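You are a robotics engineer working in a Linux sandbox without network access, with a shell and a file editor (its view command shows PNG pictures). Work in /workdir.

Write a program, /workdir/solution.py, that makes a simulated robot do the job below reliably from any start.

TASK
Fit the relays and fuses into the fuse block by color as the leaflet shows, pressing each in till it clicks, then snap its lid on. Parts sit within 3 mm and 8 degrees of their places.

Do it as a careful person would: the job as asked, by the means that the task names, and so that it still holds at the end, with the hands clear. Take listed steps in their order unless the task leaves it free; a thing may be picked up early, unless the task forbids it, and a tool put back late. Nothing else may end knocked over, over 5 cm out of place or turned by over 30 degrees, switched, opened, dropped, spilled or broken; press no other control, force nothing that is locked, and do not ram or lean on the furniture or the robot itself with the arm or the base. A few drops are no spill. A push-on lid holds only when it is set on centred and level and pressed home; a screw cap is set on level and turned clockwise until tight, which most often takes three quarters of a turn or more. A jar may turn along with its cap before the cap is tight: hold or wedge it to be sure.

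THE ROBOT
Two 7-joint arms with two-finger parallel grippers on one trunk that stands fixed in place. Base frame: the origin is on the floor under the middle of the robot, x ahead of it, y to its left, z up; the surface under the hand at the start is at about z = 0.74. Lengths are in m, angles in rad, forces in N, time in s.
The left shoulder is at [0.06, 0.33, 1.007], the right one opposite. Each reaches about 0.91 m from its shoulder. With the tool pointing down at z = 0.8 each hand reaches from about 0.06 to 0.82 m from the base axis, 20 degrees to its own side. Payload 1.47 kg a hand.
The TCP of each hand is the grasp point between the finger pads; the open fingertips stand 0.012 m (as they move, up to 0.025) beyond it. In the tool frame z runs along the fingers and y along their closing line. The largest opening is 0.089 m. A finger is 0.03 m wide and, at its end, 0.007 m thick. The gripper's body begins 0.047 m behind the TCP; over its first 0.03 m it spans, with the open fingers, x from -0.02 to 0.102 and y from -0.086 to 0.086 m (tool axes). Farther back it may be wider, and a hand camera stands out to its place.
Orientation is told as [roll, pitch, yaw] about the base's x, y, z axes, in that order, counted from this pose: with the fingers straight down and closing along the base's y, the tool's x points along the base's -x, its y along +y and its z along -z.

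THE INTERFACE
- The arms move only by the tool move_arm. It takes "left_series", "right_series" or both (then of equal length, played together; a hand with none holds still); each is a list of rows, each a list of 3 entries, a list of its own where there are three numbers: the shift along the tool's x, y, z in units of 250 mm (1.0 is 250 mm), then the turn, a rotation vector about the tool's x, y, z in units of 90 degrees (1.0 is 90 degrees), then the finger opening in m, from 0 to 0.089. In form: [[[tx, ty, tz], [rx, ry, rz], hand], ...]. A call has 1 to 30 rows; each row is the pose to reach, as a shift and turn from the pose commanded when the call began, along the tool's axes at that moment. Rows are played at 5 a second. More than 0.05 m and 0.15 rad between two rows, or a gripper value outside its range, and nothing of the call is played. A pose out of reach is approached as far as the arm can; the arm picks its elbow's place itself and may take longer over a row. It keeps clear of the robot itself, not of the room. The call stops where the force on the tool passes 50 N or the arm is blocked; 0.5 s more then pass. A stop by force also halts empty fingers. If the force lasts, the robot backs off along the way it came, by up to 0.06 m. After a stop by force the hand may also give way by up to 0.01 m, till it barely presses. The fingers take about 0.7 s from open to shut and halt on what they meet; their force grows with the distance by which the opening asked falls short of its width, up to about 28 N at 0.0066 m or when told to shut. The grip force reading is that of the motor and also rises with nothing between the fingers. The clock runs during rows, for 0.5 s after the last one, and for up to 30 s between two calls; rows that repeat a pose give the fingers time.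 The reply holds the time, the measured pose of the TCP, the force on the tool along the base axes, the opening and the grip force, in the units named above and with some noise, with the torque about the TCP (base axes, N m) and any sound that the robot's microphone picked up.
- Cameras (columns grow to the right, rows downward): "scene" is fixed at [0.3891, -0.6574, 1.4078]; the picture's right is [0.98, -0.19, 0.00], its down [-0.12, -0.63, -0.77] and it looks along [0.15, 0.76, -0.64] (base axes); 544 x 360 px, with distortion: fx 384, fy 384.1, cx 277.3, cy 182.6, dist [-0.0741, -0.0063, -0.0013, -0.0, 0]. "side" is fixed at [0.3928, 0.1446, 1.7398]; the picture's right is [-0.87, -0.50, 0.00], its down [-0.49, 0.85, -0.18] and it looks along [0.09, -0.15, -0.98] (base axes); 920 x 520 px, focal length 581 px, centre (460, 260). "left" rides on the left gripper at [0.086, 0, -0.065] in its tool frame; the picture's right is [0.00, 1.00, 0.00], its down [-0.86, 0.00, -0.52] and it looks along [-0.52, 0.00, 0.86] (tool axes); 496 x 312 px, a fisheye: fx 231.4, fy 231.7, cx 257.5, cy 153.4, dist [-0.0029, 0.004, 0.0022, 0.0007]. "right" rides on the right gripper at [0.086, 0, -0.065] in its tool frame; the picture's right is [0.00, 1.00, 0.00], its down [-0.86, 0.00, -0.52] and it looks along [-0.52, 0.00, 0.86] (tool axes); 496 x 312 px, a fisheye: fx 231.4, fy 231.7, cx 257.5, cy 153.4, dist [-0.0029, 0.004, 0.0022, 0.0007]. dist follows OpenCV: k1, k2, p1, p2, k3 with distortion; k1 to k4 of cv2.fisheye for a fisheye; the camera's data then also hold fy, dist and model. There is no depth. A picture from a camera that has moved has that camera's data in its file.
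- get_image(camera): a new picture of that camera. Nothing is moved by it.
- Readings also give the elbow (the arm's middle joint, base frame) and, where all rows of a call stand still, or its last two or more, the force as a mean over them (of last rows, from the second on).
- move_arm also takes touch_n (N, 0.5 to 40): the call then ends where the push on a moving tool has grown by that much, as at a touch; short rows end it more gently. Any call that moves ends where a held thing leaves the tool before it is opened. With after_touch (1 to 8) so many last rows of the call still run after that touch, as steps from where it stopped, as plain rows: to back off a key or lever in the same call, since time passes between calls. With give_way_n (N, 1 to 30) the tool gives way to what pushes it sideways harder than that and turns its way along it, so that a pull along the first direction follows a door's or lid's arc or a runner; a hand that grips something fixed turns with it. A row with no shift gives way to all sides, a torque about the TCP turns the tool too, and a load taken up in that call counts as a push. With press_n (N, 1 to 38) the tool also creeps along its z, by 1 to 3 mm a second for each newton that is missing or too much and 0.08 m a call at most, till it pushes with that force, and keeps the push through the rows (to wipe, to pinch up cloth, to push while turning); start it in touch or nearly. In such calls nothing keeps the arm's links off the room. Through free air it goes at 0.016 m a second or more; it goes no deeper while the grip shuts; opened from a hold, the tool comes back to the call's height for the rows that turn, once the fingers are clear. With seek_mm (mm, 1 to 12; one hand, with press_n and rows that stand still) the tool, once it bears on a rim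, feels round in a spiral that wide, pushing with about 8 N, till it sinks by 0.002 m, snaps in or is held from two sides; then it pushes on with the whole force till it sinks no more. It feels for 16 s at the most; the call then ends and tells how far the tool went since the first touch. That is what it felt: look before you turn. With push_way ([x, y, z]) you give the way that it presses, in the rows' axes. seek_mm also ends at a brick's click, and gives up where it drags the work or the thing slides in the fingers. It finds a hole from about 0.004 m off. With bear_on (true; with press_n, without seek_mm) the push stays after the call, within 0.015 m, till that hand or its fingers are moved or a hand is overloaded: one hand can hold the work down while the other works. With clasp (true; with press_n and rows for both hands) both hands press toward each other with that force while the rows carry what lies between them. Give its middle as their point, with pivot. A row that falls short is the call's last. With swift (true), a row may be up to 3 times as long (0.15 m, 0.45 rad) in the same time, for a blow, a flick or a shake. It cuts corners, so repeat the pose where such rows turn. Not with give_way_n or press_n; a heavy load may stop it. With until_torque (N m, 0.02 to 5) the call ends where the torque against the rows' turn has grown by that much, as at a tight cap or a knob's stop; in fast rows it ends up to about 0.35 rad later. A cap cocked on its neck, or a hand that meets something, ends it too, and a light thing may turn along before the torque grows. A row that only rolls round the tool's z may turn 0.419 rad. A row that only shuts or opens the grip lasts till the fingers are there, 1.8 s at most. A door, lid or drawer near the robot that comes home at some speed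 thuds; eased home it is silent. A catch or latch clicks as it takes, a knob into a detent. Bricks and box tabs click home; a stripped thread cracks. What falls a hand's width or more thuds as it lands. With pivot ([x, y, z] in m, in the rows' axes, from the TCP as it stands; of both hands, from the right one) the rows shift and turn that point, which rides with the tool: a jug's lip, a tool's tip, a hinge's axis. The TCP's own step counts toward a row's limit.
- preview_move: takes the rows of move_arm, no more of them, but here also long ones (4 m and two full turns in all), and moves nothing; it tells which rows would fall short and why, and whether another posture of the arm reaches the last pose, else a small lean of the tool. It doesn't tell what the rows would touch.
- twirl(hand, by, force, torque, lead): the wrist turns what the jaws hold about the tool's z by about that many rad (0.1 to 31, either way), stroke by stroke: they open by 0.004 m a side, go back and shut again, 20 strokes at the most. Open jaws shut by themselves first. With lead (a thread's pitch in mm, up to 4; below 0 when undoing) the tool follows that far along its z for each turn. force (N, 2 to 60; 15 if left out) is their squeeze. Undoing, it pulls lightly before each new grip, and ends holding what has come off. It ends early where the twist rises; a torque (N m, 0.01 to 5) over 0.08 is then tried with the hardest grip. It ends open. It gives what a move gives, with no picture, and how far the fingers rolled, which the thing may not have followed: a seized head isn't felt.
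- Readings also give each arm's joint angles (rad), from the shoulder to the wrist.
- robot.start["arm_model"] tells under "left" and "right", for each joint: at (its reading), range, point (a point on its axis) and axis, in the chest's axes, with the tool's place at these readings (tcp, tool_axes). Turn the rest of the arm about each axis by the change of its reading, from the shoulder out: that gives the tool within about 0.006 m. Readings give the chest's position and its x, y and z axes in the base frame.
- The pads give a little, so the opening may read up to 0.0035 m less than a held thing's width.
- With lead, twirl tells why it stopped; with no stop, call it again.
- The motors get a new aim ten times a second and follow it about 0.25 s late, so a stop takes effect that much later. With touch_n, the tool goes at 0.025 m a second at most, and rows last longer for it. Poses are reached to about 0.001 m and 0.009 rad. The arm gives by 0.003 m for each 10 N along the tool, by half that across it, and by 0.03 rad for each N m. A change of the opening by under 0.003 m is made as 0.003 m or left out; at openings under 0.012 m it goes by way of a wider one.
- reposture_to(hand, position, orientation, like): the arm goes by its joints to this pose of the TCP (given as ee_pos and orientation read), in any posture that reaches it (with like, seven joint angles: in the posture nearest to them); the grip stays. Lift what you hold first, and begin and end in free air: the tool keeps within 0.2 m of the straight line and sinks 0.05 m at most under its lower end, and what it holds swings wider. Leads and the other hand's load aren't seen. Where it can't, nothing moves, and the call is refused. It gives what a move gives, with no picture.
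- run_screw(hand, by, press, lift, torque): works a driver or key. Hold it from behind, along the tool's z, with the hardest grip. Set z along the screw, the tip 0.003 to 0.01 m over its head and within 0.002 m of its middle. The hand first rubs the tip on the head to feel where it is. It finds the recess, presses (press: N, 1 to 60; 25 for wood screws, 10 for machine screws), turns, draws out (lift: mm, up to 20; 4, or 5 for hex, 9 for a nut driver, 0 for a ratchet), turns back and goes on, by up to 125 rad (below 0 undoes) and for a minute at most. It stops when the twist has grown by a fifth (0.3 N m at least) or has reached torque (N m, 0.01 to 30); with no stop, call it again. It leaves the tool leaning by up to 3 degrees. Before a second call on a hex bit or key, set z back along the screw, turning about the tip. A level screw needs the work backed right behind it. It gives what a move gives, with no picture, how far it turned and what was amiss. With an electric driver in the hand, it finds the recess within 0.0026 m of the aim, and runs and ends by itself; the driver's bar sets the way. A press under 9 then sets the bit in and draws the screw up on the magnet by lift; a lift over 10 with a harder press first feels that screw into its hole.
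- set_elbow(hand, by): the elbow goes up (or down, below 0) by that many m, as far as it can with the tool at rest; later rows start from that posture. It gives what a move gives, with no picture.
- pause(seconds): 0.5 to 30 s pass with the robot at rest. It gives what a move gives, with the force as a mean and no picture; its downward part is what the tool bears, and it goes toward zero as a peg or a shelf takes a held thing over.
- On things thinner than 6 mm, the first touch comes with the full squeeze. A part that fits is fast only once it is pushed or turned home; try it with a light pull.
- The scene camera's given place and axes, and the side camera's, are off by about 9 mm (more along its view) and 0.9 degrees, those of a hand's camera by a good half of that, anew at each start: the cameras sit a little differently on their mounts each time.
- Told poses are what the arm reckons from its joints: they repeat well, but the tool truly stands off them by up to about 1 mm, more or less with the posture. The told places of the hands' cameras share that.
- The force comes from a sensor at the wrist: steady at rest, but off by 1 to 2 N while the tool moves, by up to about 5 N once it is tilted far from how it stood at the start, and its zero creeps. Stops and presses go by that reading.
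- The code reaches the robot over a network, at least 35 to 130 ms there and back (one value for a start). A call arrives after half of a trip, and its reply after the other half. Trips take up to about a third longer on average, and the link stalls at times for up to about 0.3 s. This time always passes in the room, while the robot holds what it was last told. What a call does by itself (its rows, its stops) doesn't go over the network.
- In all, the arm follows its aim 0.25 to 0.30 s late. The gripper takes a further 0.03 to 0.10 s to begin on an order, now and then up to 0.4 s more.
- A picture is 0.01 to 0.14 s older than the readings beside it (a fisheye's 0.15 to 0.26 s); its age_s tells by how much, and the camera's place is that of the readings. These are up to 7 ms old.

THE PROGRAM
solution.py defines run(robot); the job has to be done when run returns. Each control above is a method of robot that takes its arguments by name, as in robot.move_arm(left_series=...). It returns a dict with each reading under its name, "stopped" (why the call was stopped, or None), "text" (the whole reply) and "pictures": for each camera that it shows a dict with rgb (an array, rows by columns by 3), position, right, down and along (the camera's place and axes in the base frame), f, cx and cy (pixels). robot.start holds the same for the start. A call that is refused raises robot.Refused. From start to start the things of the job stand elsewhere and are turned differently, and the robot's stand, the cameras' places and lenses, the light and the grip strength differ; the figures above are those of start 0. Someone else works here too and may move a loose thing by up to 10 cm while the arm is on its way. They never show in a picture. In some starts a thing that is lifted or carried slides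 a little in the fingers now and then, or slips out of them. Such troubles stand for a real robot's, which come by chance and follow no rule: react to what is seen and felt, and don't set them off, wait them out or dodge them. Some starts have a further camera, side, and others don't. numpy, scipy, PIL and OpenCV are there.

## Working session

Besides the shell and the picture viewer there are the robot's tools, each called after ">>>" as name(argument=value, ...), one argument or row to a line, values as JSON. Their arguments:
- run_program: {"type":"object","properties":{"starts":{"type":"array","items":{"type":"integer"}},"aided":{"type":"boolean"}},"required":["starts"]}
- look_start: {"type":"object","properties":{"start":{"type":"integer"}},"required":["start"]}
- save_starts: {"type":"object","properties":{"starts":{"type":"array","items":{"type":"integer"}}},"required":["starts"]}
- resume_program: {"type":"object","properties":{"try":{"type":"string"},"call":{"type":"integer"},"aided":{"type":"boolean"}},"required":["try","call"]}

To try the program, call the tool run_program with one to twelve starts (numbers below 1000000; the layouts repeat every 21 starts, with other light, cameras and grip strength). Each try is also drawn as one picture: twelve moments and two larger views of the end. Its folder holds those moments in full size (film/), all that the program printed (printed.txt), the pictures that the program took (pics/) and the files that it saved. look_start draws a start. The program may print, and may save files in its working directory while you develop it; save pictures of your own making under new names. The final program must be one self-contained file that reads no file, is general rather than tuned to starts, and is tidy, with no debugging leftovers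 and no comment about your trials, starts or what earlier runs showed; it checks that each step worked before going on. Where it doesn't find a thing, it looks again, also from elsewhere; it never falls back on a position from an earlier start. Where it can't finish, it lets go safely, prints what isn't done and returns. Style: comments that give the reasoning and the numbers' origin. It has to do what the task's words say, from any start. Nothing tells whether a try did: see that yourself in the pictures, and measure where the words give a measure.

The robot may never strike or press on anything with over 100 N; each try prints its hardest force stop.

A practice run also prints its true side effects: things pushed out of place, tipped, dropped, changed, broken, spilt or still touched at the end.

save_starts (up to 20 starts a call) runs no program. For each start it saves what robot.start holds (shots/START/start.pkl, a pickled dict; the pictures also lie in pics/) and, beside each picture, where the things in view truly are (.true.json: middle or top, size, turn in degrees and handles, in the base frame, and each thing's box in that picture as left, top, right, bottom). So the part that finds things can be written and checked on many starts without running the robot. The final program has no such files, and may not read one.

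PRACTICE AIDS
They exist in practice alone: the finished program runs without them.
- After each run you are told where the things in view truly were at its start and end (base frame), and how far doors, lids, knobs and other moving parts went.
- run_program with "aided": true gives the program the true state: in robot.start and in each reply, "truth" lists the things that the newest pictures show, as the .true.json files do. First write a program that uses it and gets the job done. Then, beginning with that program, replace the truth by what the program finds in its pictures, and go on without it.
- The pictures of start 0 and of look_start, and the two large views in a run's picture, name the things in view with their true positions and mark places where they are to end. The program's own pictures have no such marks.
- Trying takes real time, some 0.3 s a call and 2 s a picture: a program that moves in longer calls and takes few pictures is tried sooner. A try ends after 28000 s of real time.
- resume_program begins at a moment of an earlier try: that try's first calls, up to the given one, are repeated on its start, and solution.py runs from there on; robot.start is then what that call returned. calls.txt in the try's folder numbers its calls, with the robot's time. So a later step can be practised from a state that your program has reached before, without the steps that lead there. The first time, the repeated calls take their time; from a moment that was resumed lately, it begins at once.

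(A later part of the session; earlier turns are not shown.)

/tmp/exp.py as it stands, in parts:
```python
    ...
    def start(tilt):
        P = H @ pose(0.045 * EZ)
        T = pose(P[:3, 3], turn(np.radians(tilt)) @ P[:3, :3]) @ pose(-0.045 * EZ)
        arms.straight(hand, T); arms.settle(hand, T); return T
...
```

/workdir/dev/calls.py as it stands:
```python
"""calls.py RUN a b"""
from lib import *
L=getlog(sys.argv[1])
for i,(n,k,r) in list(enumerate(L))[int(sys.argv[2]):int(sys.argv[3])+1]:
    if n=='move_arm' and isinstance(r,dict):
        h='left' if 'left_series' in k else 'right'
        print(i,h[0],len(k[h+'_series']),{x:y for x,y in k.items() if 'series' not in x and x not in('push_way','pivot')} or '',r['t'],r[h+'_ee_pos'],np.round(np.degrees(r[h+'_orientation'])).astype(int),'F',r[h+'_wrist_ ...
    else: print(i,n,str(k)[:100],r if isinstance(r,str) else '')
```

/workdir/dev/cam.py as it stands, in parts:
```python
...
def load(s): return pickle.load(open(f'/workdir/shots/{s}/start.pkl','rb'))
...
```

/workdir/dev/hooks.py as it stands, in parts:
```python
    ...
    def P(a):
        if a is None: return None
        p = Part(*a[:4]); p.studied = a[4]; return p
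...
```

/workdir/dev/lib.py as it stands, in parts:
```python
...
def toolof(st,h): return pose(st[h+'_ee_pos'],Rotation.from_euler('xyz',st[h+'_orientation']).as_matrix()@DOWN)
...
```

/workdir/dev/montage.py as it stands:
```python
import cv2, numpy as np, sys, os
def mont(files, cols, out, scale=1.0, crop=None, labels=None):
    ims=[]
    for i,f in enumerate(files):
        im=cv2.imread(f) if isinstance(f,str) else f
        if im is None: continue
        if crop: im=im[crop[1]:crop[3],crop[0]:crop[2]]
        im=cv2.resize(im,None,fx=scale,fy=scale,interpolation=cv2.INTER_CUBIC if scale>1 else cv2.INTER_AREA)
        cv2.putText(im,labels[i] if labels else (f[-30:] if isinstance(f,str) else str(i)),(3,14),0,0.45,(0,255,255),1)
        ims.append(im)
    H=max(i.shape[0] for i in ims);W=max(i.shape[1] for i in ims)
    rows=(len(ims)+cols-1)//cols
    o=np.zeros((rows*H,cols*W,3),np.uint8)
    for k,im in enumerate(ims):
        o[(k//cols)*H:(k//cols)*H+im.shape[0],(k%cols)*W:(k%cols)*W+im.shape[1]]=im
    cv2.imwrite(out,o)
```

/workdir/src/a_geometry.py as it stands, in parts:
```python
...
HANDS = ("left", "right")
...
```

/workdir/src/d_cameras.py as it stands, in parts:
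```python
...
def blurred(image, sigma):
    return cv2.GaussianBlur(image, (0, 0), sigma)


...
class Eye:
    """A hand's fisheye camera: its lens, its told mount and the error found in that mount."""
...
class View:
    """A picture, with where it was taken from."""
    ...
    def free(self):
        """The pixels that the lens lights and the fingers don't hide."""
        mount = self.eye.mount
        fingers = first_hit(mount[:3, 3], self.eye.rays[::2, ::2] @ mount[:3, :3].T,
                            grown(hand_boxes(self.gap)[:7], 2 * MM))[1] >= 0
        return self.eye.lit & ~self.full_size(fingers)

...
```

```bash
cd /workdir; cat src/k_job.py; cat dev/hooks.py dev/logwrap.py dev/replay.py dev/build.sh
```

```text
# ---------------------------------------------------------------- the job

def rocking(T, tilt, twist):
    """Poses that twist T to and fro about the upright while its lean goes round twice."""
    phase = np.linspace(0, 2 * np.pi, 11)[1:]
    lean = tilt * np.sin(phase / 2)
    turns = np.stack([lean * np.sin(2 * phase), lean * np.cos(2 * phase), twist * np.sin(phase)], 1)
    return pose(T[:3, 3], turn(turns) @ T[:3, :3])


class Job(Handler):
    """Fills the sockets in the leaflet's order and closes the block."""

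    def push_home(self, hand, home, entry, tilt, twist):
        """Presses the load down towards the tool pose home till it clicks; returns whether it did.

        Giving way sideways lets the lead-in centre it. If it stays more than entry over home it stands
        on the rim, and the hand feels round for the hole. A slight tilt or twist makes it catch on the
        collar, so it is rocked as the push grows; 32 N keep the jolt at the end well under 100 N.
        """
        arms = self.arms

        def press(force, poses, **options):
            arms.press(hand, force, poses, **options)
            debug("      press", force, *options, np.round((arms.tool(hand) - home)[:3, 3] * 1e3, 1), arms.force(hand), (arms.reading["stopped"] or "")[24:80])
            return arms.tool(hand)[2, 3] - home[2, 3]

        arms.rest(hand)
        zero, pivot = arms.force(hand), self.held[hand].pose[:3, 3].tolist()
        arms.sounds.clear()
        for force in (9, 15):
            left = press(force, [arms.tool(hand)] * 7, give_way_n=1.5)
        if left > entry and not arms.clicked():
            arms.relax(hand, zero)
            left = press(15, [arms.tool(hand)] * 3, seek_mm=5)
        for force in (19, 23, 27, 30, 32):
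            if not arms.clicked() and abs(left) < 7.5 * MM:
                left = press(force, rocking(arms.tool(hand), tilt, twist), pivot=pivot)
            if not arms.clicked() and abs(left) < 7.5 * MM and force > 20:
                left = press(force, [arms.tool(hand)] * 7, give_way_n=1.5)
        arms.relax(hand, zero)
        return arms.clicked()

    def tamp(self, hand, top):
        """Presses with shut fingers on what stands at or over a point, harder and harder, till it clicks.
        Returns whether it did, and how far over the point the fingers ended."""
        arms = self.arms
        arms.jaws(hand, 0)
        T = pose(top, arms.tool(hand)[:3, :3]) @ pose(-fingertip(0) * EZ)
        arms.straight(hand, moved(T, 0.025 * EZ))
        arms.rest(hand)
        zero = arms.force(hand)
        arms.sounds.clear()
        touched = self.feel_to(hand, moved(T, -5 * MM * EZ)) > 1.5 * MM
        for force in (12, 18, 24, 28, 32):
            if touched and not arms.clicked():
                arms.press(hand, force, [arms.tool(hand)] * 7, give_way_n=2.0)
                debug("      tamp", force, np.round((arms.tool(hand) - T)[:3, 3] * 1e3, 1), arms.force(hand))
        arms.relax(hand, zero)
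        left = arms.tool(hand)[2, 3] - T[2, 3]
        arms.straight(hand, moved(T, 0.05 * EZ))
        return arms.clicked(), left

    def aim(self, hand, socket):
        """The tool's pose that has the held part in its seat, the handier way round."""
        tools = self.blocks[hand] @ seat(socket) @ pose(R=yawed(np.array([0, np.pi]))) @ inv(self.held[hand].pose)
        cost = np.abs(posture(hand, tools)[:, 6] - np.pi) + 10 * ~in_reach(hand, moved(tools, 0.05 * EZ), 0.004)
        return tools[cost.argmin()]

    def by_head(self, hand):
        """Whether the hold still does for pushing: along the part, with the tips clear of the collar."""
        part = self.held[hand]
        tips = apply(inv(part.pose), np.array([[x, 0, fingertip(self.width(hand))] for x in (-15 * MM, 0, 15 * MM)]))
        return (part.pose[2, 2] < -0.9 and np.abs(tips[1, :2]).max() < 8 * MM
                and tips[:, 2].min() > 6.5 * MM and tips[1, 2] < part.shape.size[2] - 4 * MM)

    def enter(self, hand, home, height, entry, tilt, twist):
        """Lowers the load from over the tool pose home and pushes it there; height is where it first
        may touch. Returns whether it clicked, and whether it is at least in its place."""
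        self.carry(hand, moved(home, 0.05 * EZ))
        with self.watching(hand):
            if self.feel_to(hand, moved(home, (height + 4 * MM) * EZ)) > 3 * MM:
                return False, False
        clicked = self.push_home(hand, home, entry, tilt, twist)
        return clicked, clicked or abs(self.arms.tool(hand)[2, 3] - home[2, 3]) < 6 * MM

    def insert(self, hand, socket):
        """Seats the part that the hand holds by its head. If the blades don't find their slots,
        it is looked at again, and a big relay is also tried a quarter turn round."""
        seated, shape = self.blocks[hand] @ seat(socket), self.held[hand].shape
        for attempt in range(3):
            if attempt:
                self.inspect(hand)
            if attempt == 2 and shape is BIG_RELAY:
                self.hold(hand, self.held[hand].at(self.held[hand].pose @ QUARTER))
            if not self.by_head(hand):
                raise Trouble("it has slid in the fingers")
            self.park(OTHER[hand])
            clicked, placed_in = self.enter(hand, self.aim(hand, socket), BLADE, 7.5 * MM, 0.025, 0.04)
            if placed_in:
                break
            self.rise(hand)
            self.arms.rest(hand, 3)
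            if self.arms.gap(hand) < 3 * MM:        # its blades held it back in the socket
                break
            self.check_grip(hand)
        else:
            raise Trouble("it does not go into its socket")
        self.let_go(hand, 3.5 * MM)
        if not clicked:         # let go of, a part that has jammed in the fingers' hold can right itself
            clicked, left = self.tamp(hand, seated[:3, 3] + shape.size[2] * EZ)
            if not clicked and left < -2.5 * MM:
                raise self.lost("it did not stay in its socket", seated[:3, 3])
            if not clicked:
                self.table.add(Part(socket[0], moved(seated, left * EZ), 0.2))
                raise Trouble("it did not click")
        self.table.seated.append(socket)

    def locate(self, known):
        """Makes sure of a thing's place, and of whatever has gone astray."""
        table, point = self.table, self.astray
        self.astray = None
        if point is not None or not known():
            self.search(lambda: known() and (point is None or table.complete()), point)
        if not known():
            raise Trouble("it is nowhere to be seen")

    def choose(self, kind, home):
        """What to do next for a part of this kind: take it, or first get it or a neighbour clear."""
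        table = self.table
        parts = [part for part in table.parts if part.kind == kind]
        plan = best_of(plan_part(table, part, home, self.failures) for part in parts)
        if plan is None or plan.room < 2 * MM or plan.worth < 1:
            plan = best_of([plan] + [plan_drag(table, part, self.failures) for part in parts])
        return plan or best_of(plan_part(table, other, None, self.failures) for other in table.parts
                               if other.kind != kind and gaps(other.boxes, parts[0].boxes).min() < 0.02)

    def fit(self, socket):
        kind, table = socket[0], self.table
        for _ in range(8):
            self.locate(lambda: any(part.kind == kind for part in table.parts))
            plan = self.choose(kind, self.block @ seat(socket))
            if plan is None:
                raise Trouble("the fingers can't get at it")
            part, hand = plan.thing, plan.hand
            debug(kind, plan.use, hand, "room %.1f worth %.1f" % (plan.room * 1e3, plan.worth), "t", self.arms.reading["t"])
            if not part.studied and (plan.room < 3 * MM or part.score < 0.5 or abs(part.pose[2, :3]).max() < 0.99):
                table.parts.remove(part)
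                (table.refit(part.kind, part.centre, self.study(part.centre)) or part).studied = True
                continue
            self.approach(plan)
            if plan.use == "drag":
                self.drag(plan)
                continue
            self.take(plan)
            if plan.use == "fit":
                return self.insert(hand, socket)
            if plan.use == "pass":
                self.pass_on(hand)
                return self.insert(OTHER[hand], socket)
            self.put_down(hand)
        raise Trouble("it could not be got into a hand by its head")

    def take_lid(self):
        table = self.table
        self.locate(lambda: table.lid is not None)
        plan = plan_lid(table, self.failures)
        if plan is None:
            raise Trouble("the fingers can't get at its handle")
        debug("lid", plan.hand, "room %.1f worth %.1f" % (plan.room * 1e3, plan.worth), plan.hold[2].round(3).tolist())
        if not table.confirm_lid([self.hover(plan)]):
            table.lid = None
            raise self.lost("it is not where it was", plan.thing.centre)
        plan.thing.pose, table.lid = table.lid, None
        self.take(plan)
        return plan.hand

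    def close(self):
        """Sets the lid on and presses it home. Its rim has to find the block's edge all round, so it is
        measured in the hand first. If it does not snap, it is left on the block, to be taken anew."""
        hand = next((h for h in HANDS if self.held[h] is not None), None) or self.take_lid()

        def home():
            held = self.held[hand].pose
            return lid_home(self.blocks[hand], self.arms.tool(hand) @ held) @ inv(held)

        for _ in range(2):
            self.carry(hand, moved(home(), 0.05 * EZ))
            self.inspect_lid(hand)
            if self.enter(hand, home(), LID_OVERLAP, 2.8 * MM, 0.01, 0.015)[0]:
                return self.let_go(hand, 5 * MM)
            with self.watching(hand):
                self.rise(hand)
        self.abandon(hand)
        raise Trouble("it did not snap on")

    def recover(self):
        """Gets both hands clear, and empty of parts."""
        for hand in HANDS:
            if self.held[hand] is not None and self.arms.gap(hand) < 3 * MM:
                self.hold(hand, None)
                self.astray = self.arms.tool(hand)[:3, 3]
            self.rise(hand)
        for hand in HANDS:
            if self.held[hand] is not None and self.held[hand].kind != "lid":
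                self.put_down(hand)

    def persist(self, name, step, tries):
        """Tries a step till it works; returns whether it did."""
        for _ in range(tries):
            try:
                self.recover()
                step()
                return True
            except Trouble as trouble:
                print(f"{name}: {trouble}")
                debug("TROUBLE", name, trouble)
        return False

    def assemble(self):
        """Does what it can, and returns what is left undone.

        A part that defeats it gets another turn after the others, which may have been in its way.
        The lid goes on only over a full block.
        """
        def empty():
            return [socket for socket in SOCKETS if socket not in self.table.seated]

        for tries in (6, 3):
            for socket in empty():
                self.persist(f"{socket[0]} part", lambda: self.fit(socket), tries)
        if not empty() and self.persist("lid", self.close, 5):
            return []
        return [f"the {socket[0]} part is not fitted" for socket in empty()] + ["the lid is not on"]

    def withdraw(self):
        """Ends with both hands empty and well clear of the work."""
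        for hand in sorted(HANDS, key=lambda h: self.held[h] is not None):
            with contextlib.suppress(Trouble):
                if self.held[hand] is not None:
                    self.abandon(hand)
                self.rise(hand)
                self.park(hand)


def run(robot):
    job = Job(robot)
    undone = job.assemble() if job.persist("looking round", job.survey, 3) else ["nothing is fitted"]
    job.withdraw()
    print("Not done: " + "; ".join(undone) if undone else "All parts are fitted and the lid is snapped on.")
    debug("RESULT", undone, job.arms.reading["t"])


debug = print
import pickle as _pickle
def _state(job):
    t = job.table
    P = lambda p: p and (p.kind, p.pose, p.score, p.slotted, p.studied)
    return dict(errors={h: e.error for h, e in job.eyes.items()}, woods={h: e.wood for h, e in job.eyes.items()}, block=job.block, blocks=job.blocks,
                table={k: getattr(t, k) for k in ('lid', 'leaflet', 'strips', 'seated', 'clutter', 'board')}, top=np.packbits(t.top), bare=np.packbits(t.bare), parts=[P(p) for p in t.parts],
                held={h: P(p) for h, p in job.held.items()}, opening=job.arms.opening, failures=job.failures, astray=job.astray)
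def _restore(job, s):
    def P(a):
        if a is None: return None
        p = Part(*a[:4]); p.studied = a[4]; return p
    for h in HANDS: job.eyes[h].error, job.eyes[h].wood = s['errors'][h], s['woods'][h]; job.hold(h, P(s['held'][h]))
    job.block, job.blocks, job.failures, job.astray = s['block'], s['blocks'], s['failures'], s['astray']
    job.arms.opening = dict(s['opening'])
    t = job.table = Table(job.block); t.__dict__.update(s['table']); t.parts = [P(p) for p in s['parts']]
    t.top = np.unpackbits(s['top'])[:t.top.size].reshape(t.top.shape) > 0
    if 'bare' in s: t.bare = np.unpackbits(s['bare'])[:t.top.size].reshape(t.top.shape) > 0
def _truth(job, hand, tag):
    part = job.held[hand]
    if part is None or not getattr(job, '_truth', None): return
    tool = job.arms.tool(hand); T = tool @ part.pose
    c = (T @ (pose(0.0275 * EZ) if part.kind == 'lid' else part.shape.hull[0]))[:3, 3]
    tr = [t for t in job._truth if part.kind in t['name'].split() and np.linalg.norm(t['centre'] - c) < .04]
    if tr: print('      ~truth', tag, 'err(tool)', ((c - tr[0]['centre']) @ tool[:3, :3] * 1e3).round(1), 'tilt %.0f vs %s' % (np.degrees(np.arccos(np.clip(T[2, 2], -1, 1))), tr[0]['tilt']), 'yaw', tr[0]['yaw'])
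def _wrap(name, before=None, after=None):
    plain = getattr(Job, name)
    def f(job, *a, **k):
        if before: before(job, *a)
        r = plain(job, *a, **k)
        if after: after(job, *a)
        return r
    setattr(Job, name, f)
def _note(tag):
    return lambda job, *a: job.robot.note(tag, state=_state(job), hand=a[0] if a and isinstance(a[0], str) else None)
def _pic(job, hand):
    job._truth = job.robot.log[-1][2].get('truth')
_wrap('picture', after=_pic)
for _n in ('fit', 'close', 'insert', 'recover'):
    _wrap(_n, before=lambda job, *a, _n=_n: job.table is not None and _note(_n)(job, *a))
def _m0(job, hand, *a): _note('measure')(job, hand); _truth(job, hand, 'before')
_wrap('measure', before=_m0, after=lambda job, hand, *a: _truth(job, hand, 'after '))
def _p0(job, hand, *a):
    job.picture(hand); _truth(job, hand, 'at socket'); _note('push')(job, hand)
_wrap('push_home', before=_p0)


import pickle as _pickle, time as _time, sys as _sys, io as _io, traceback as _tb
class _Logged:
    """Development only: records every call for replay."""
    def __init__(s, robot):
        s._r, s.start, s.Refused, s.log = robot, robot.start, robot.Refused, []
        s.log.append(('start', {}, s._pack(robot.start)))
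    def _pack(s, r):
        r = dict(r)
        if 'pictures' in r:
            r['pictures'] = {c: dict(p, rgb=cv2.imencode('.png', p['rgb'])[1]) for c, p in r['pictures'].items()}
        return r
    def __getattr__(s, name):
        def call(**kw):
            try:
                r = getattr(s._r, name)(**kw)
            except s.Refused as e:
                s.log.append((name, kw, 'refused: %s' % e)); raise
            s.log.append((name, kw, s._pack(r)))
            return r
        return call
    def note(s, tag, **data):
        s.notes.append((len(s.log) - 1, tag, _pickle.dumps(data)))
_plain_run = run
def run(robot):
    r = _Logged(robot); r.notes = []
    out, real = open('debug.txt', 'w'), _sys.stdout
    class Tee:
        fresh = True
        def write(s, text):
            if s.fresh and text: out.write('%4d ' % (len(r.log) - 1))
            s.fresh = text.endswith('\n'); out.write(text)
        def flush(s): pass
    _sys.stdout = Tee()
    try:
        _plain_run(r)
    except Exception:
        print('CRASH', _tb.format_exc())
    finally:
        _sys.stdout = real; out.close()
        _pickle.dump(r.log, open('log.pkl', 'wb')); _pickle.dump(r.notes, open('notes.pkl', 'wb'))
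        lines = [l[:110] for l in open('debug.txt').read().splitlines() if 'TROUBLE' in l or 'CRASH' in l or 'RESULT' in l]
        print('\n'.join(lines[:3] + lines[3:][-2:]))
from lib import *
import pickle as _pickle, types
_h=open('/workdir/dev/hooks.py').read()
exec(_h[_h.index('def _state'):_h.index('def _truth')])
class Run:
    def __init__(s,name):
        s.name=name; s.dir=sorted(glob.glob(f'/workdir/runs/{name}*'))[0]
        s.L=pickle.load(open(s.dir+'/log.pkl','rb')); s.N=pickle.load(open(s.dir+'/notes.pkl','rb'))
        s.start=s.dec(s.L[0][2])
    def dec(s,r):
        return dict(r,pictures={c:dict(p,rgb=cv2.imdecode(p['rgb'],1)) for c,p in r['pictures'].items()})
    def reading(s,c):
        while s.L[c][0]=='get_image' or not isinstance(s.L[c][2],dict): c-=1
        return s.L[c][2]
    def job(s,c,tag=None):
        i,t,b=[n for n in s.N if n[0]<=c and tag in(None,n[1])][-1]; d=pickle.loads(b)
        j=Job(types.SimpleNamespace(start=s.start,Refused=Exception)); _restore(j,d['state']); j.arms.reading=s.reading(c); j.hand=d['hand']; return j
    def shots(s,a,b): return [c for c in range(a,b+1) if s.L[c][0]=='get_image']
    def view(s,j,c):
        h=s.L[c][1]['camera']; return View(j.eyes[h],s.dec(s.L[c][2])['pictures'][h],s.reading(c)[h+'_finger_gap'])
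    def truth(s,c,kind,near):
        tr=[t for t in s.L[c][2].get('truth',[]) if kind in t['name'].split()]
        return min(tr,key=lambda t:np.linalg.norm(t['centre']-near)) if tr else None
def draw(view,boxes,colour=(0,255,0),im=None,k=2):
    if im is None: im=cv2.resize(bgr(view.rgb),None,fx=k,fy=k,interpolation=cv2.INTER_CUBIC)
    for b in boxes:
        P=corners(b)
        for i in range(8):
            for j in range(i):
                if bin(i^j).count('1')==1:
                    px=(view.project(np.linspace(P[i],P[j],8))+.5)*k-.5
                    cv2.polylines(im,[np.round(px*4).astype(np.int32)],False,colour,1,cv2.LINE_AA,2)
    return im
def sheet(ims,cols,out='/tmp/m.png'):
    ims=list(ims)
    while len(ims)%cols: ims.append(0*ims[0])
    cv2.imwrite(out,np.vstack([np.hstack(ims[i:i+cols]) for i in range(0,len(ims),cols)]))
#!/bin/bash
# build.sh [extra files]: the layers, the hooks, the extras, then the recorder
cd /workdir; cat src/[a-z]_*.py dev/hooks.py "$@" dev/logwrap.py > solution.py; python -c "import ast;ast.parse(open('solution.py').read())"; python -m pyflakes solution.py 2>/dev/null | head
```

```bash
cd /workdir; ls runs shots | head -150; cat dev/lib.py; head -60 runs/025_start30/debug.txt
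```

```text
runs:
003_start0
004_start0
005_start0
006_start0
007_start0
008_start0
009_start0
010_start0
011_start14
011_start7
012_start7
013_start0
014_start1
014_start14
014_start7
015_start13
015_start16
015_start17
015_start18
015_start19
015_start2
015_start20
015_start4
015_start5
015_start6
015_start8
015_start9
016_start0
016_start3
017_start3
018_start3
019_start0
020_start1
020_start18
020_start3
020_start7
021_start3
022_start3
023_start3
024_start3
025_start21
025_start23
025_start25
025_start27
025_start29
025_start30
025_start34
025_start35

shots:
0
1
10
11
12
13
14
15
16
17
18
19
2
20
21
22
23
24
25
26
27
28
29
3
30
31
32
33
34
35
36
37
38
39
4
5
6
7
8
9
import sys,glob,time,pickle,json,os
sys.path.insert(0,'/workdir/dev')
from cam import load,truth
from montage import mont
debug=lambda *a:None
for _f in sorted(glob.glob('/workdir/src/[a-y]_*.py')):
    exec(compile(open(_f).read(),_f,'exec'),globals())
np.set_printoptions(precision=4,suppress=True,linewidth=160)
def toolof(st,h): return pose(st[h+'_ee_pos'],Rotation.from_euler('xyz',st[h+'_orientation']).as_matrix()@DOWN)
def bgr(x): return np.clip(x[...,::-1],0,255).astype(np.uint8).copy()
def getlog(run):
    d=sorted(glob.glob(f'/workdir/runs/{run}*'))[0] if '/' not in run else run
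    L=pickle.load(open(d+'/log.pkl','rb'))
    for n,k,r in L:
        if isinstance(r,dict):
            for p in r.get('pictures',{}).values(): p['rgb']=cv2.imdecode(p['rgb'],1)
    return L
def tail(L,a,b=None):
    for i,(n,k,r) in list(enumerate(L))[a:b]:
        if n=='move_arm' and isinstance(r,dict):
            h='left' if 'left_series' in k else 'right'
            print(i,h[0],len(k[h+'_series']),{x:y for x,y in k.items() if 'series' not in x} or '',r['t'],r[h+'_ee_pos'],np.round(np.degrees(r[h+'_orientation'])).astype(int),'F',r[h+'_wrist_force'],'g',r[h+'_finger_gap'],'j',np.round(r[h+'_joint angles'],1),r['stopped'] or '',[l[:200] for l in r['text'].splitlines() if not l.startswith(('t:','left_','right_','chest','left joints','right joints'))] or '')
        else: print(i,n,str(k)[:100],r if isinstance(r,str) else '')
   7    reposture left [2.314, 0.503, -2.747, 2.381, 0.199, 1.236, -0.543]
  34 calibrate left 8 85 0.21 [539.5 -20.1 769.3]
  81 calibrate right 8 94 0.18 [539.4 -19.  769.9]
 101    lid 0.35 [ 0.699 -0.019  0.74 ]
 101    found red 0.93 [0.592 0.252 0.744] False [0. 1. 0.]
 101    found orange 0.87 [0.596 0.124 0.744] False [0. 1. 0.]
 101    found green 0.87 [0.5   0.127 0.744] False [0. 1. 0.]
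 101    found blue 0.85 [0.733 0.146 0.744] False [0. 1. 0.]
 101    found yellow 0.84 [0.376 0.063 0.744] False [0. 1. 0.]
 101    found brown 0.84 [0.406 0.241 0.744] False [0. 1. 0.]
 101    found white 0.43 [0.672 0.185 0.768] True [0. 0. 1.]
 140    confirm lid 0.40 [-0.  -0.8]
 140    confirm red 0.93 1.22 [ 0.1 -0.2]
 140    confirm green 0.87 0.81 [-0.3  0.3]
 140    confirm blue 0.85 1.31 [ 0.3 -0. ]
 140    confirm yellow 0.84 0.81 [-0.1 -0. ]
 140    confirm brown 0.84 1.19 [0.2 0.2]
 140    confirm white 0.43 0.16 [-0.2 -0.7]
 148    refit grey ('0.32', array([-4.3, -1.1,  0. ]), array([0., 0., 1.]), 'grey')
 155    refit grey ('0.38', array([-1.8,  4.5,  0. ]), array([0., 1., 0.]), 'grey')
 161    refit grey ('0.34', array([ 0.1, -1. ,  0. ]), array([0., 1., 0.]), 'grey')
 167    refit black ('0.30', array([ 7.2, -2.1,  0. ]), array([0., 1., 0.]), 'black')
 173    refit purple ('0.11', array([ 0.3, -1.7,  0. ]), array([0., 0., 1.]), 'purple')
 179    refit teal ('0.08', array([ 7.9, -2. ,  0. ]), array([0., 0., 1.]), 'purple')
 185    refit black ('0.36', array([-6.8,  2.4,  0. ]), array([0., 1., 0.]), 'black')
 191    refit black ('0.08', array([-0.2,  0.1,  0. ]), array([0., 0., 1.]), 'grey')
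 191 grey part: it is nowhere to be seen
 191 TROUBLE grey part it is nowhere to be seen
 234    confirm lid 0.40 [-0.2  0. ]
 234    confirm red 0.93 1.19 [0.2 0. ]
 234    confirm green 0.87 0.83 [ 0.8 -0.2]
 234    confirm blue 0.85 1.30 [-0.  -0.1]
 234    confirm yellow 0.84 0.80 [0.  0.1]
 234    confirm brown 0.84 1.17 [0.2 0.2]
 234    confirm white 0.43 0.17 [ 0.1 -0.3]
 242    refit grey ('0.32', array([-4.8,  0.1,  0. ]), array([0., 0., 1.]), 'grey')
 249    refit grey ('0.39', array([-1. ,  6.7,  0. ]), array([0., 1., 0.]), 'grey')
 255    refit grey ('0.38', array([-0. , -3.4,  0. ]), array([0., 1., 0.]), 'grey')
 261    refit black ('0.27', array([6. , 1.2, 0. ]), array([0., 1., 0.]), 'black')
 264    refit grey ('0.39', array([ 1.7, -2.6,  0. ]), array([0., 1., 0.]), 'grey')
 270    refit black ('0.29', array([ 5.9, -1.5,  0. ]), array([0., 1., 0.]), 'black')
 276    refit purple ('0.08', array([-16.4,  -1.7,   0. ]), array([0., 0., 1.]), 'purple')
 282    refit teal ('0.07', array([-18.4,   0.1,   0. ]), array([0., 0., 1.]), 'purple')
 282 grey part: it is nowhere to be seen
 282 TROUBLE grey part it is nowhere to be seen
 322    confirm lid 0.41 [0.2 0.1]
 322    confirm red 0.93 1.23 [-0.1  0. ]
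 322    confirm green 0.87 0.80 [ 0.1 -0.1]
 322    confirm blue 0.85 1.31 [ 0.  -0.1]
 322    confirm yellow 0.84 0.82 [0.1 0. ]
 322    confirm brown 0.84 1.18 [-0.1 -0.2]
 322    confirm white 0.43 0.16 [ 0.1 -0.1]
 330    refit grey ('0.24', array([-0.5,  3.2,  0. ]), array([0., 0., 1.]), 'grey')
 336    refit grey ('0.38', array([-3.7, -6.6,  0. ]), array([0., 1., 0.]), 'grey')
 342    refit grey ('0.41', array([-1.9, -0.9,  0. ]), array([0., 1., 0.]), 'grey')
 348    refit grey ('0.28', array([-8.7, -2.2,  0. ]), array([0., 1., 0.]), 'grey')
 354    refit black ('0.33', array([ 0.9, -3.3,  0. ]), array([0., 1., 0.]), 'black')
 360    refit purple ('0.09', array([-17.1,  -0.9,   0. ]), array([0., 0., 1.]), 'purple')
 366    refit teal ('0.07', array([-18.8,   0.7,   0. ]), array([0., 0., 1.]), 'purple')
 373    refit black ('0.27', array([ 5.5, -3. ,  0. ]), array([0., 1., 0.]), 'black')
```

```bash
cd /workdir; grep -n "blue" runs/025_start30/debug.txt | head -40; echo; grep -n -B12 -A6 "TROUBLE" runs/025_start25/debug.txt | cut -c1-170
```

```text
8: 101    found blue 0.85 [0.733 0.146 0.744] False [0. 1. 0.]
15: 140    confirm blue 0.85 1.31 [ 0.3 -0. ]
32: 234    confirm blue 0.85 1.30 [-0.  -0.1]
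49: 322    confirm blue 0.85 1.31 [ 0.  -0.1]
66: 413    confirm blue 0.85 1.31 [-0.   0.1]
83: 504    confirm blue 0.85 1.30 [0.2 0.2]
100: 594    confirm blue 0.85 1.33 [-0.1 -0.2]
117: 687    confirm blue 0.85 1.31 [-0.1  0.1]
134: 779    confirm blue 0.85 1.30 [-0.1  0.1]
151: 872    confirm blue 0.85 1.32 [ 0.2 -0.3]
168: 965    confirm blue 0.85 1.31 [-0.   0.3]
185:1059    confirm blue 0.85 1.33 [0.1 0. ]
202:1150    confirm blue 0.85 1.30 [ 0.  -0.1]
219:1242    confirm blue 0.85 1.31 [-0.2 -0.1]
236:1334    confirm blue 0.85 1.31 [0.1 0.1]
253:1419    confirm blue 0.85 1.31 [ 0.2 -0.2]
270:1511    confirm blue 0.85 1.32 [-0.1  0. ]
287:1601    confirm blue 0.85 1.29 [-0.   0.4]
304:1693    confirm blue 0.85 1.31 [ 0.1 -0.6]
321:1779    confirm blue 0.85 1.31 [-0.1  0.3]
338:1872    confirm blue 0.85 1.30 [-0.2 -0.1]
355:1961    confirm blue 0.85 1.29 [ 0.2 -0.1]
372:2056    confirm blue 0.85 1.32 [-0.  -0.2]
389:2147    confirm blue 0.85 1.31 [-0.2  0.2]
406:2238    confirm blue 0.85 1.32 [0.2 0. ]
423:2328    confirm blue 0.85 1.31 [-0.1  0.2]
440:2421    confirm blue 0.85 1.31 [-0.  0.]
457:2515    confirm blue 0.85 1.32 [-0.1 -0.3]
474:2608    confirm blue 0.85 1.29 [0.1 0.3]
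491:2699    confirm blue 0.85 1.31 [ 0.  -0.2]
508:2790    confirm blue 0.85 1.30 [-0.2  0. ]
536:2925    confirm blue 0.85 1.22 [0. 0.]
558:3035    confirm blue 0.85 0.99 [ 0.5 -0.5]
581:3142    confirm blue 0.85 0.90 [-0.3  0.2]
599:3240    confirm blue 0.85 1.24 [0.1 0.1]
613:3297    confirm blue 0.85 0.89 [-0.1 -0. ]
635:3407    confirm blue 0.85 1.24 [-0.1 -0.2]
656:3519    confirm blue 0.85 1.21 [0.  0.4]
669:3569 blue move left room 3.5 worth 3.2 t 5646.2
670:3574    confirm blue 0.85 1.44 [ 0.2 -0.4]

131- 442       ~truth after  err(tool) [-1.5  2.   1.8] tilt 49 vs 49 yaw -74.0
132- 450       ~truth at socket err(tool) [-0.7  1.3  0.7] tilt 0 vs 4 yaw -90.0
133- 452       press 9 give_way_n [-0.2  0.2  2.8] [-1.5  1.4  7.2] 
134- 453       press 15 give_way_n [-0.4  0.2  2.7] [-1.7  1.4 14.1] 
135- 454       press 19 pivot [-1.   0.1 -0.2] [-0.4  1.3 11.8] 
136- 455    heard: snap
137- 455       press 23 pivot [-1.3  0.3 -2.9] [-7.3  4.6 22.8] 
138- 463 blue move left room 7.0 worth 4.2 t 755.1
139- 467    confirm blue 0.85 1.30 [0.8 0.3]
140- 474    take left move short 0.3 [ 0.   0.1 -0.4]
141- 475    gap 33.8 of 34.0 [ 0.1  0.2 -0.5]
142- 477 blue part: the left hand was stopped on its way: stopped in row 13 (left hand): the held thing left the tool; the commanded pose is now the measured one
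143: 477 TROUBLE blue part the left hand was stopped on its way: stopped in row 13 (left hand): the held thing left the tool; the commanded pose is now the measured one
144- 488    confirm yellow 1.00 1.32 [0.5 0.1]
145- 488    found blue 1.60 [ 0.407 -0.017  0.745] False [0. 1. 0.]
146- 488 blue pass right room 7.0 worth 7.3 t 799.5
147- 492    confirm blue 1.60 1.32 [-0.2  0.8]
148- 499    take right pass short 0.9 [ 0.3 -0.3  0.1]
149- 501    gap 29.3 of 29.0 [ 0.1 -0.2  0. ]
--
172- 575       ~truth before err(tool) [ 0.   0.5 -3. ] tilt 46 vs 47 yaw 76.0
173- 575    measure right 0.55 [0.3 0.  0.2] 1.3 deg
174- 575       ~truth after  err(tool) [ 0.4  0.5 -2.8] tilt 47 vs 47 yaw 76.0
175- 583       ~truth at socket err(tool) [ 1.4  0.3 -2.2] tilt 0 vs 2 yaw 90.0
176- 585       press 9 give_way_n [0.9 0.1 7.5] [-0.9 -2.3  8.6] 
177- 586    heard: snap
178- 586       press 15 give_way_n [0.8 0.1 3.4] [-1.3 -2.5 15.3] 
179- 594 red pass left room 7.0 worth 7.2 t 947.9
180- 599    confirm red 1.07 1.42 [ 0.9 -0.5]
181- 606    take left pass short 0.6 [-0.2  0.4 -0.7]
182- 608    gap 0.0 of 29.0 [-0.2  0.2 -0.8]
183- 610 red part: the fingers got no proper hold
184: 610 TROUBLE red part the fingers got no proper hold
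185- 621    confirm orange 1.27 1.11 [-0.8 -1.1]
186- 621    confirm white 0.92 1.22 [0.2 0.7]
187- 621    found red 1.22 [0.571 0.298 0.745] False [0. 1. 0.]
188- 621 red pass left room 7.0 worth 7.3 t 991.5
189- 624    confirm red 1.22 1.37 [ 1.3 -1. ]
190- 631    take left pass short 0.8 [-0.4 -0.2 -0.6]
--
221- 732       ~truth before err(tool) [ 0.9  0.1 -2.7] tilt 47 vs 47 yaw 76.0
222- 732    measure right 0.27 [ 1.1  0.  -0.7] 5.3 deg
223- 732       ~truth after  err(tool) [ 2.4  0.1 -3.3] tilt 49 vs 47 yaw 76.0
224- 740       ~truth at socket err(tool) [ 2.2  0.4 -3.6] tilt 0 vs 5 yaw 90.0
225- 742       press 9 give_way_n [ 1.6  0.3 12.2] [-2.3 -2.   9.5] 
226- 743       press 15 give_way_n [ 1.1 -0.1  9.6] [-2.3 -1.1 15. ] 
227- 750       press 15 seek_mm [2.7 1.6 9.5] [0.1 0.  0.8] hand): it sank and bears again, or is held from two side
228- 758       ~truth before err(tool) [ 2.1  0.4 -3.9] tilt 49 vs 46 yaw 76.0
229- 758    measure right 0.12 [-1.5  0.   0.8] 3.1 deg
230- 758       ~truth after  err(tool) [ 0.4  0.4 -3.1] tilt 48 vs 46 yaw 76.0
231- 760    heard: thud
232- 761 white part: it slipped out of the right hand
233: 761 TROUBLE white part it slipped out of the right hand
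234- 770    found white 1.27 [ 0.394 -0.046  0.745] False [0. 1. 0.]
235- 770 white pass right room 7.0 worth 7.4 t 1226.6
236- 773    confirm white 1.27 1.31 [ 0.3 -0.2]
237- 780    take right pass short 1.4 [-0.4 -0.4  0.7]
238- 782    gap 29.3 of 29.0 [-0.4 -0.4  0.7]
239- 789       ~truth before err(tool) [ 0.9  0.1 -1.2] tilt 47 vs 47 yaw 104.0
```

```bash
cd /workdir; sed -n 669,700p runs/025_start30/debug.txt | cut -c1-190; python dev/calls.py 025_start30 3574 3600 | cut -c1-260
```

```text
3569 blue move left room 3.5 worth 3.2 t 5646.2
3574    confirm blue 0.85 1.44 [ 0.2 -0.4]
3581    take left move short 0.7 [-0.5  0.8  0. ]
3583    gap 33.9 of 34.0 [-0.4  0.9 -0.1]
3589    reposture left [-2.946, 0.522, 2.674, 2.377, -0.232, 1.244, -0.145]
3590 blue part: reposture_to was refused: it found no way there; nothing moved
3590 TROUBLE blue part reposture_to was refused: it found no way there; nothing moved
3594    reposture left [-2.901, 0.527, 2.642, 2.374, -0.258, 1.25, -0.126]
3595 blue part: reposture_to was refused: it found no way there; nothing moved
3595 TROUBLE blue part reposture_to was refused: it found no way there; nothing moved
3599    reposture left [-2.934, 0.518, 2.663, 2.375, -0.237, 1.246, -0.141]
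3600 blue part: reposture_to was refused: it found no way there; nothing moved
3600 TROUBLE blue part reposture_to was refused: it found no way there; nothing moved
3604    reposture left [-2.833, 0.552, 2.583, 2.375, -0.293, 1.257, -0.091]
3605 blue part: reposture_to was refused: it found no way there; nothing moved
3605 TROUBLE blue part reposture_to was refused: it found no way there; nothing moved
3609    reposture left [-2.939, 0.524, 2.674, 2.377, -0.243, 1.248, -0.133]
3610 blue part: reposture_to was refused: it found no way there; nothing moved
3610 TROUBLE blue part reposture_to was refused: it found no way there; nothing moved
3613    heard: thud
3613 blue part: the left hand was stopped on its way: stopped in row 6 (left hand): the held thing left the tool; the commanded pose is now the measured one
3613 TROUBLE blue part the left hand was stopped on its way: stopped in row 6 (left hand): the held thing left the tool; the commanded pose is now the measured one
3614    heard: thud, thud, thud
3617    reposture left [-2.943, 0.518, 2.67, 2.375, -0.237, 1.244, -0.147]
3627    confirm brown 0.84 1.28 [-0.4  0.3]
3667    confirm lid 0.40 [-0.  0.]
3667    confirm red 0.93 1.20 [-0.1 -0.2]
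3667    confirm brown 0.84 1.16 [ 0.4 -0.5]
3667    confirm white 0.43 0.15 [-0.1 -0.1]
3667    confirm yellow 0.58 0.47 [-0. -0.]
3667    confirm green 0.52 0.80 [ 0.2 -0.3]
3675    refit grey ('0.35', array([ 7. , -0.4,  0. ]), array([0., 0., 1.]), 'grey')
3574 get_image {'camera': 'left'} 
3575 l 2  5656.5 [0.7354, 0.1377, 0.8322] [  0   0 -27] F [-0.3, 0.9, 0.0] g 0.0433 0.0  
3576 l 2  5657.5 [0.7354, 0.1376, 0.8322] [  0   0 -27] F [-0.4, 0.9, 0.0] g 0.0433 0.1  
3577 l 2  5658.5 [0.7345, 0.138, 0.8332] [  0   0 -27] F [-0.4, 1.0, 0.0] g 0.0433 0.0  
3578 l 8 {'touch_n': 4.0} 5661.9 [0.7355, 0.139, 0.7658] [  0   0 -27] F [-0.2, 1.0, 0.1] g 0.0433 0.0  
3579 l 2  5662.9 [0.7353, 0.1381, 0.7671] [  0   0 -27] F [-0.2, 0.9, -0.1] g 0.0433 0.1  
3580 l 2  5663.9 [0.7349, 0.1371, 0.7655] [  0   0 -27] F [-0.4, 0.8, 0.0] g 0.0433 0.1  
3581 l 2  5664.9 [0.7352, 0.1381, 0.7655] [  0   0 -27] F [-0.5, 0.8, 0.0] g 0.0433 0.0  
3582 l 3  5666.1 [0.7353, 0.1382, 0.7669] [  0   0 -27] F [-0.5, 0.9, -0.2] g 0.0433 0.1  
3583 l 2  5667.8 [0.7355, 0.1387, 0.767] [  0   0 -27] F [-0.4, 0.9, -0.1] g 0.0339 27.0  
3584 l 8  5670.0 [0.7351, 0.1385, 0.8353] [  0   0 -27] F [-0.3, 0.9, -0.2] g 0.0339 27.8  
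3585 l 12  5673.1 [0.343, 0.1427, 0.8353] [0 0 0] F [-0.4, 0.9, -0.3] g 0.0339 27.8  
3586 set_elbow {'hand': 'left', 'by': 0.1} 
3587 l 20  5678.9 [0.3717, 0.3749, 0.9588] [  0   0 137] F [-0.4, 0.4, -0.5] g 0.0339 28.1  
3588 l 7  5680.9 [0.3795, 0.45, 0.9997] [  0   1 180] F [-0.6, 0.7, -0.5] g 0.0339 27.6  
3589 set_elbow {'hand': 'left', 'by': 0.1} 
3590 reposture_to {'hand': 'left', 'position': [0.38, 0.45, 1.0], 'orientation': [0, 0, 3.141592653589793], 'like': [- refused: it found no way there; nothing moved
3591 l 11  5685.0 [0.3401, 0.1581, 0.8362] [  0   0 135] F [-0.6, 1.0, -0.1] g 0.0339 27.3  
3592 set_elbow {'hand': 'left', 'by': 0.1} 
3593 l 11  5688.7 [0.3811, 0.4497, 1.0] [  0   0 180] F [-0.4, 0.7, -0.4] g 0.0339 27.5  
3594 set_elbow {'hand': 'left', 'by': 0.1} 
3595 reposture_to {'hand': 'left', 'position': [0.38, 0.45, 1.0], 'orientation': [0, 0, 3.141592653589793], 'like': [- refused: it found no way there; nothing moved
3596 l 11  5692.7 [0.3413, 0.1567, 0.8374] [  0   0 135] F [-0.5, 0.8, -0.1] g 0.0339 27.3  
3597 set_elbow {'hand': 'left', 'by': 0.1} 
3598 l 11  5696.4 [0.3802, 0.451, 0.9994] [  0   0 180] F [-0.3, 0.7, -0.1] g 0.0339 27.5  
3599 set_elbow {'hand': 'left', 'by': 0.1} 
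3600 reposture_to {'hand': 'left', 'position': [0.38, 0.45, 1.0], 'orientation': [0, 0, 3.141592653589793], 'like': [- refused: it found no way there; nothing moved
```

```bash
cd /workdir; export OMP_NUM_THREADS=1 OPENBLAS_NUM_THREADS=1; cat > dev/t_cast.py <<'E'
from lib import *
rows=[]
for s in range(40):
    st=pickle.load(open(f'/workdir/shots/{s}/start.pkl','rb'))
    out=[]
    for h in HANDS:
        p=st['pictures'][h]; e=Eye(p,toolof(st,h)); v=View(e,p,st[h+'_finger_gap'])
        T=v.pose; rays=e.rays@T[:3,:3].T; d=(0.74-T[2,3])/np.minimum(rays[...,2],-1e-3); P=T[:3,3]+rays*d[...,None]
        m=v.free()&(P[...,0]>.3)&(P[...,0]<.72)&(abs(P[...,1])<.38)
        px=blurred(v.rgb,.7)[m]; px=px[px[:,1]>70]
        w=np.median(px,0); out.append('%s w=%.2f rg=%.2f clip=%.2f'%(w.round(0),np.log(w[0]/w[2]),np.log(w[0]/w[1]),(px.max(1)>250).mean()))
    print(s,*out,sep='   ')
E
python dev/t_cast.py
```

```text
0   [183. 161. 133.] w=0.32 rg=0.13 clip=0.00   [191. 168. 136.] w=0.33 rg=0.12 clip=0.00
1   [196. 185. 161.] w=0.20 rg=0.06 clip=0.00   [192. 172. 142.] w=0.31 rg=0.11 clip=0.00
2   [185. 176. 148.] w=0.22 rg=0.05 clip=0.00   [177. 156. 124.] w=0.36 rg=0.12 clip=0.00
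3   [190. 162. 125.] w=0.42 rg=0.16 clip=0.00   [166. 144. 113.] w=0.38 rg=0.14 clip=0.00
4   [167. 149. 116.] w=0.37 rg=0.12 clip=0.00   [151. 130.  98.] w=0.43 rg=0.15 clip=0.00
5   [196. 167. 129.] w=0.42 rg=0.16 clip=0.00   [162. 140. 110.] w=0.39 rg=0.15 clip=0.00
6   [181. 164. 134.] w=0.30 rg=0.10 clip=0.00   [149. 132. 109.] w=0.31 rg=0.12 clip=0.00
7   [180. 163. 135.] w=0.29 rg=0.10 clip=0.00   [187. 171. 145.] w=0.25 rg=0.09 clip=0.00
8   [127. 115.  94.] w=0.31 rg=0.10 clip=0.00   [144. 128. 103.] w=0.34 rg=0.12 clip=0.00
9   [184. 165. 137.] w=0.29 rg=0.11 clip=0.00   [194. 176. 147.] w=0.28 rg=0.10 clip=0.00
10   [190. 164. 131.] w=0.37 rg=0.15 clip=0.00   [189. 173. 144.] w=0.27 rg=0.09 clip=0.00
11   [188. 165. 136.] w=0.32 rg=0.13 clip=0.00   [167. 150. 120.] w=0.33 rg=0.11 clip=0.00
12   [217. 195. 160.] w=0.30 rg=0.11 clip=0.00   [219. 194. 158.] w=0.33 rg=0.12 clip=0.00
13   [188. 171. 141.] w=0.28 rg=0.10 clip=0.00   [195. 178. 143.] w=0.31 rg=0.09 clip=0.00
14   [185. 164. 132.] w=0.34 rg=0.12 clip=0.00   [185. 161. 131.] w=0.35 rg=0.14 clip=0.00
15   [198. 181. 147.] w=0.30 rg=0.09 clip=0.00   [176. 153. 122.] w=0.37 rg=0.14 clip=0.00
16   [191. 171. 140.] w=0.31 rg=0.11 clip=0.00   [215. 188. 149.] w=0.36 rg=0.13 clip=0.00
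17   [217. 197. 162.] w=0.29 rg=0.09 clip=0.00   [211. 198. 167.] w=0.23 rg=0.06 clip=0.00
18   [220. 206. 180.] w=0.20 rg=0.07 clip=0.01   [195. 189. 160.] w=0.20 rg=0.03 clip=0.00
19   [186. 170. 137.] w=0.30 rg=0.09 clip=0.00   [188. 169. 137.] w=0.32 rg=0.11 clip=0.00
20   [184. 159. 124.] w=0.39 rg=0.14 clip=0.00   [170. 148. 116.] w=0.38 rg=0.13 clip=0.00
21   [194. 170. 138.] w=0.34 rg=0.13 clip=0.00   [188. 160. 126.] w=0.40 rg=0.16 clip=0.00
22   [184. 165. 139.] w=0.28 rg=0.11 clip=0.00   [156. 144. 118.] w=0.27 rg=0.08 clip=0.00
23   [155. 137. 110.] w=0.34 rg=0.12 clip=0.00   [232. 207. 161.] w=0.36 rg=0.11 clip=0.12
24   [170. 149. 121.] w=0.34 rg=0.13 clip=0.00   [150. 134. 107.] w=0.34 rg=0.12 clip=0.00
25   [185. 165. 131.] w=0.34 rg=0.12 clip=0.00   [196. 170. 133.] w=0.38 rg=0.14 clip=0.00
26   [197. 161. 120.] w=0.49 rg=0.20 clip=0.00   [148. 131. 102.] w=0.38 rg=0.12 clip=0.00
27   [174. 150. 116.] w=0.40 rg=0.15 clip=0.00   [181. 161. 126.] w=0.36 rg=0.12 clip=0.00
28   [179. 162. 132.] w=0.31 rg=0.10 clip=0.00   [180. 155. 124.] w=0.38 rg=0.15 clip=0.00
29   [198. 173. 135.] w=0.38 rg=0.14 clip=0.00   [172. 149. 116.] w=0.40 rg=0.14 clip=0.00
30   [161. 152. 132.] w=0.20 rg=0.05 clip=0.00   [240. 139.  89.] w=0.99 rg=0.54 clip=0.23
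31   [141. 119.  95.] w=0.40 rg=0.17 clip=0.00   [198. 165. 128.] w=0.44 rg=0.19 clip=0.00
32   [184. 164. 132.] w=0.33 rg=0.12 clip=0.00   [196. 173. 136.] w=0.37 rg=0.13 clip=0.00
33   [235. 209. 169.] w=0.33 rg=0.12 clip=0.14   [208. 185. 150.] w=0.33 rg=0.12 clip=0.00
34   [184. 163. 129.] w=0.36 rg=0.12 clip=0.00   [211. 189. 153.] w=0.32 rg=0.11 clip=0.00
35   [222. 198. 160.] w=0.33 rg=0.12 clip=0.01   [180. 164. 133.] w=0.30 rg=0.10 clip=0.00
36   [202. 188. 156.] w=0.26 rg=0.07 clip=0.00   [161. 151. 126.] w=0.25 rg=0.06 clip=0.00
37   [163. 147. 120.] w=0.31 rg=0.10 clip=0.00   [200. 170. 133.] w=0.41 rg=0.17 clip=0.00
38   [214. 190. 151.] w=0.35 rg=0.12 clip=0.00   [194. 182. 155.] w=0.23 rg=0.07 clip=0.00
39   [155. 138. 110.] w=0.35 rg=0.12 clip=0.00   [179. 161. 127.] w=0.34 rg=0.11 clip=0.00
```

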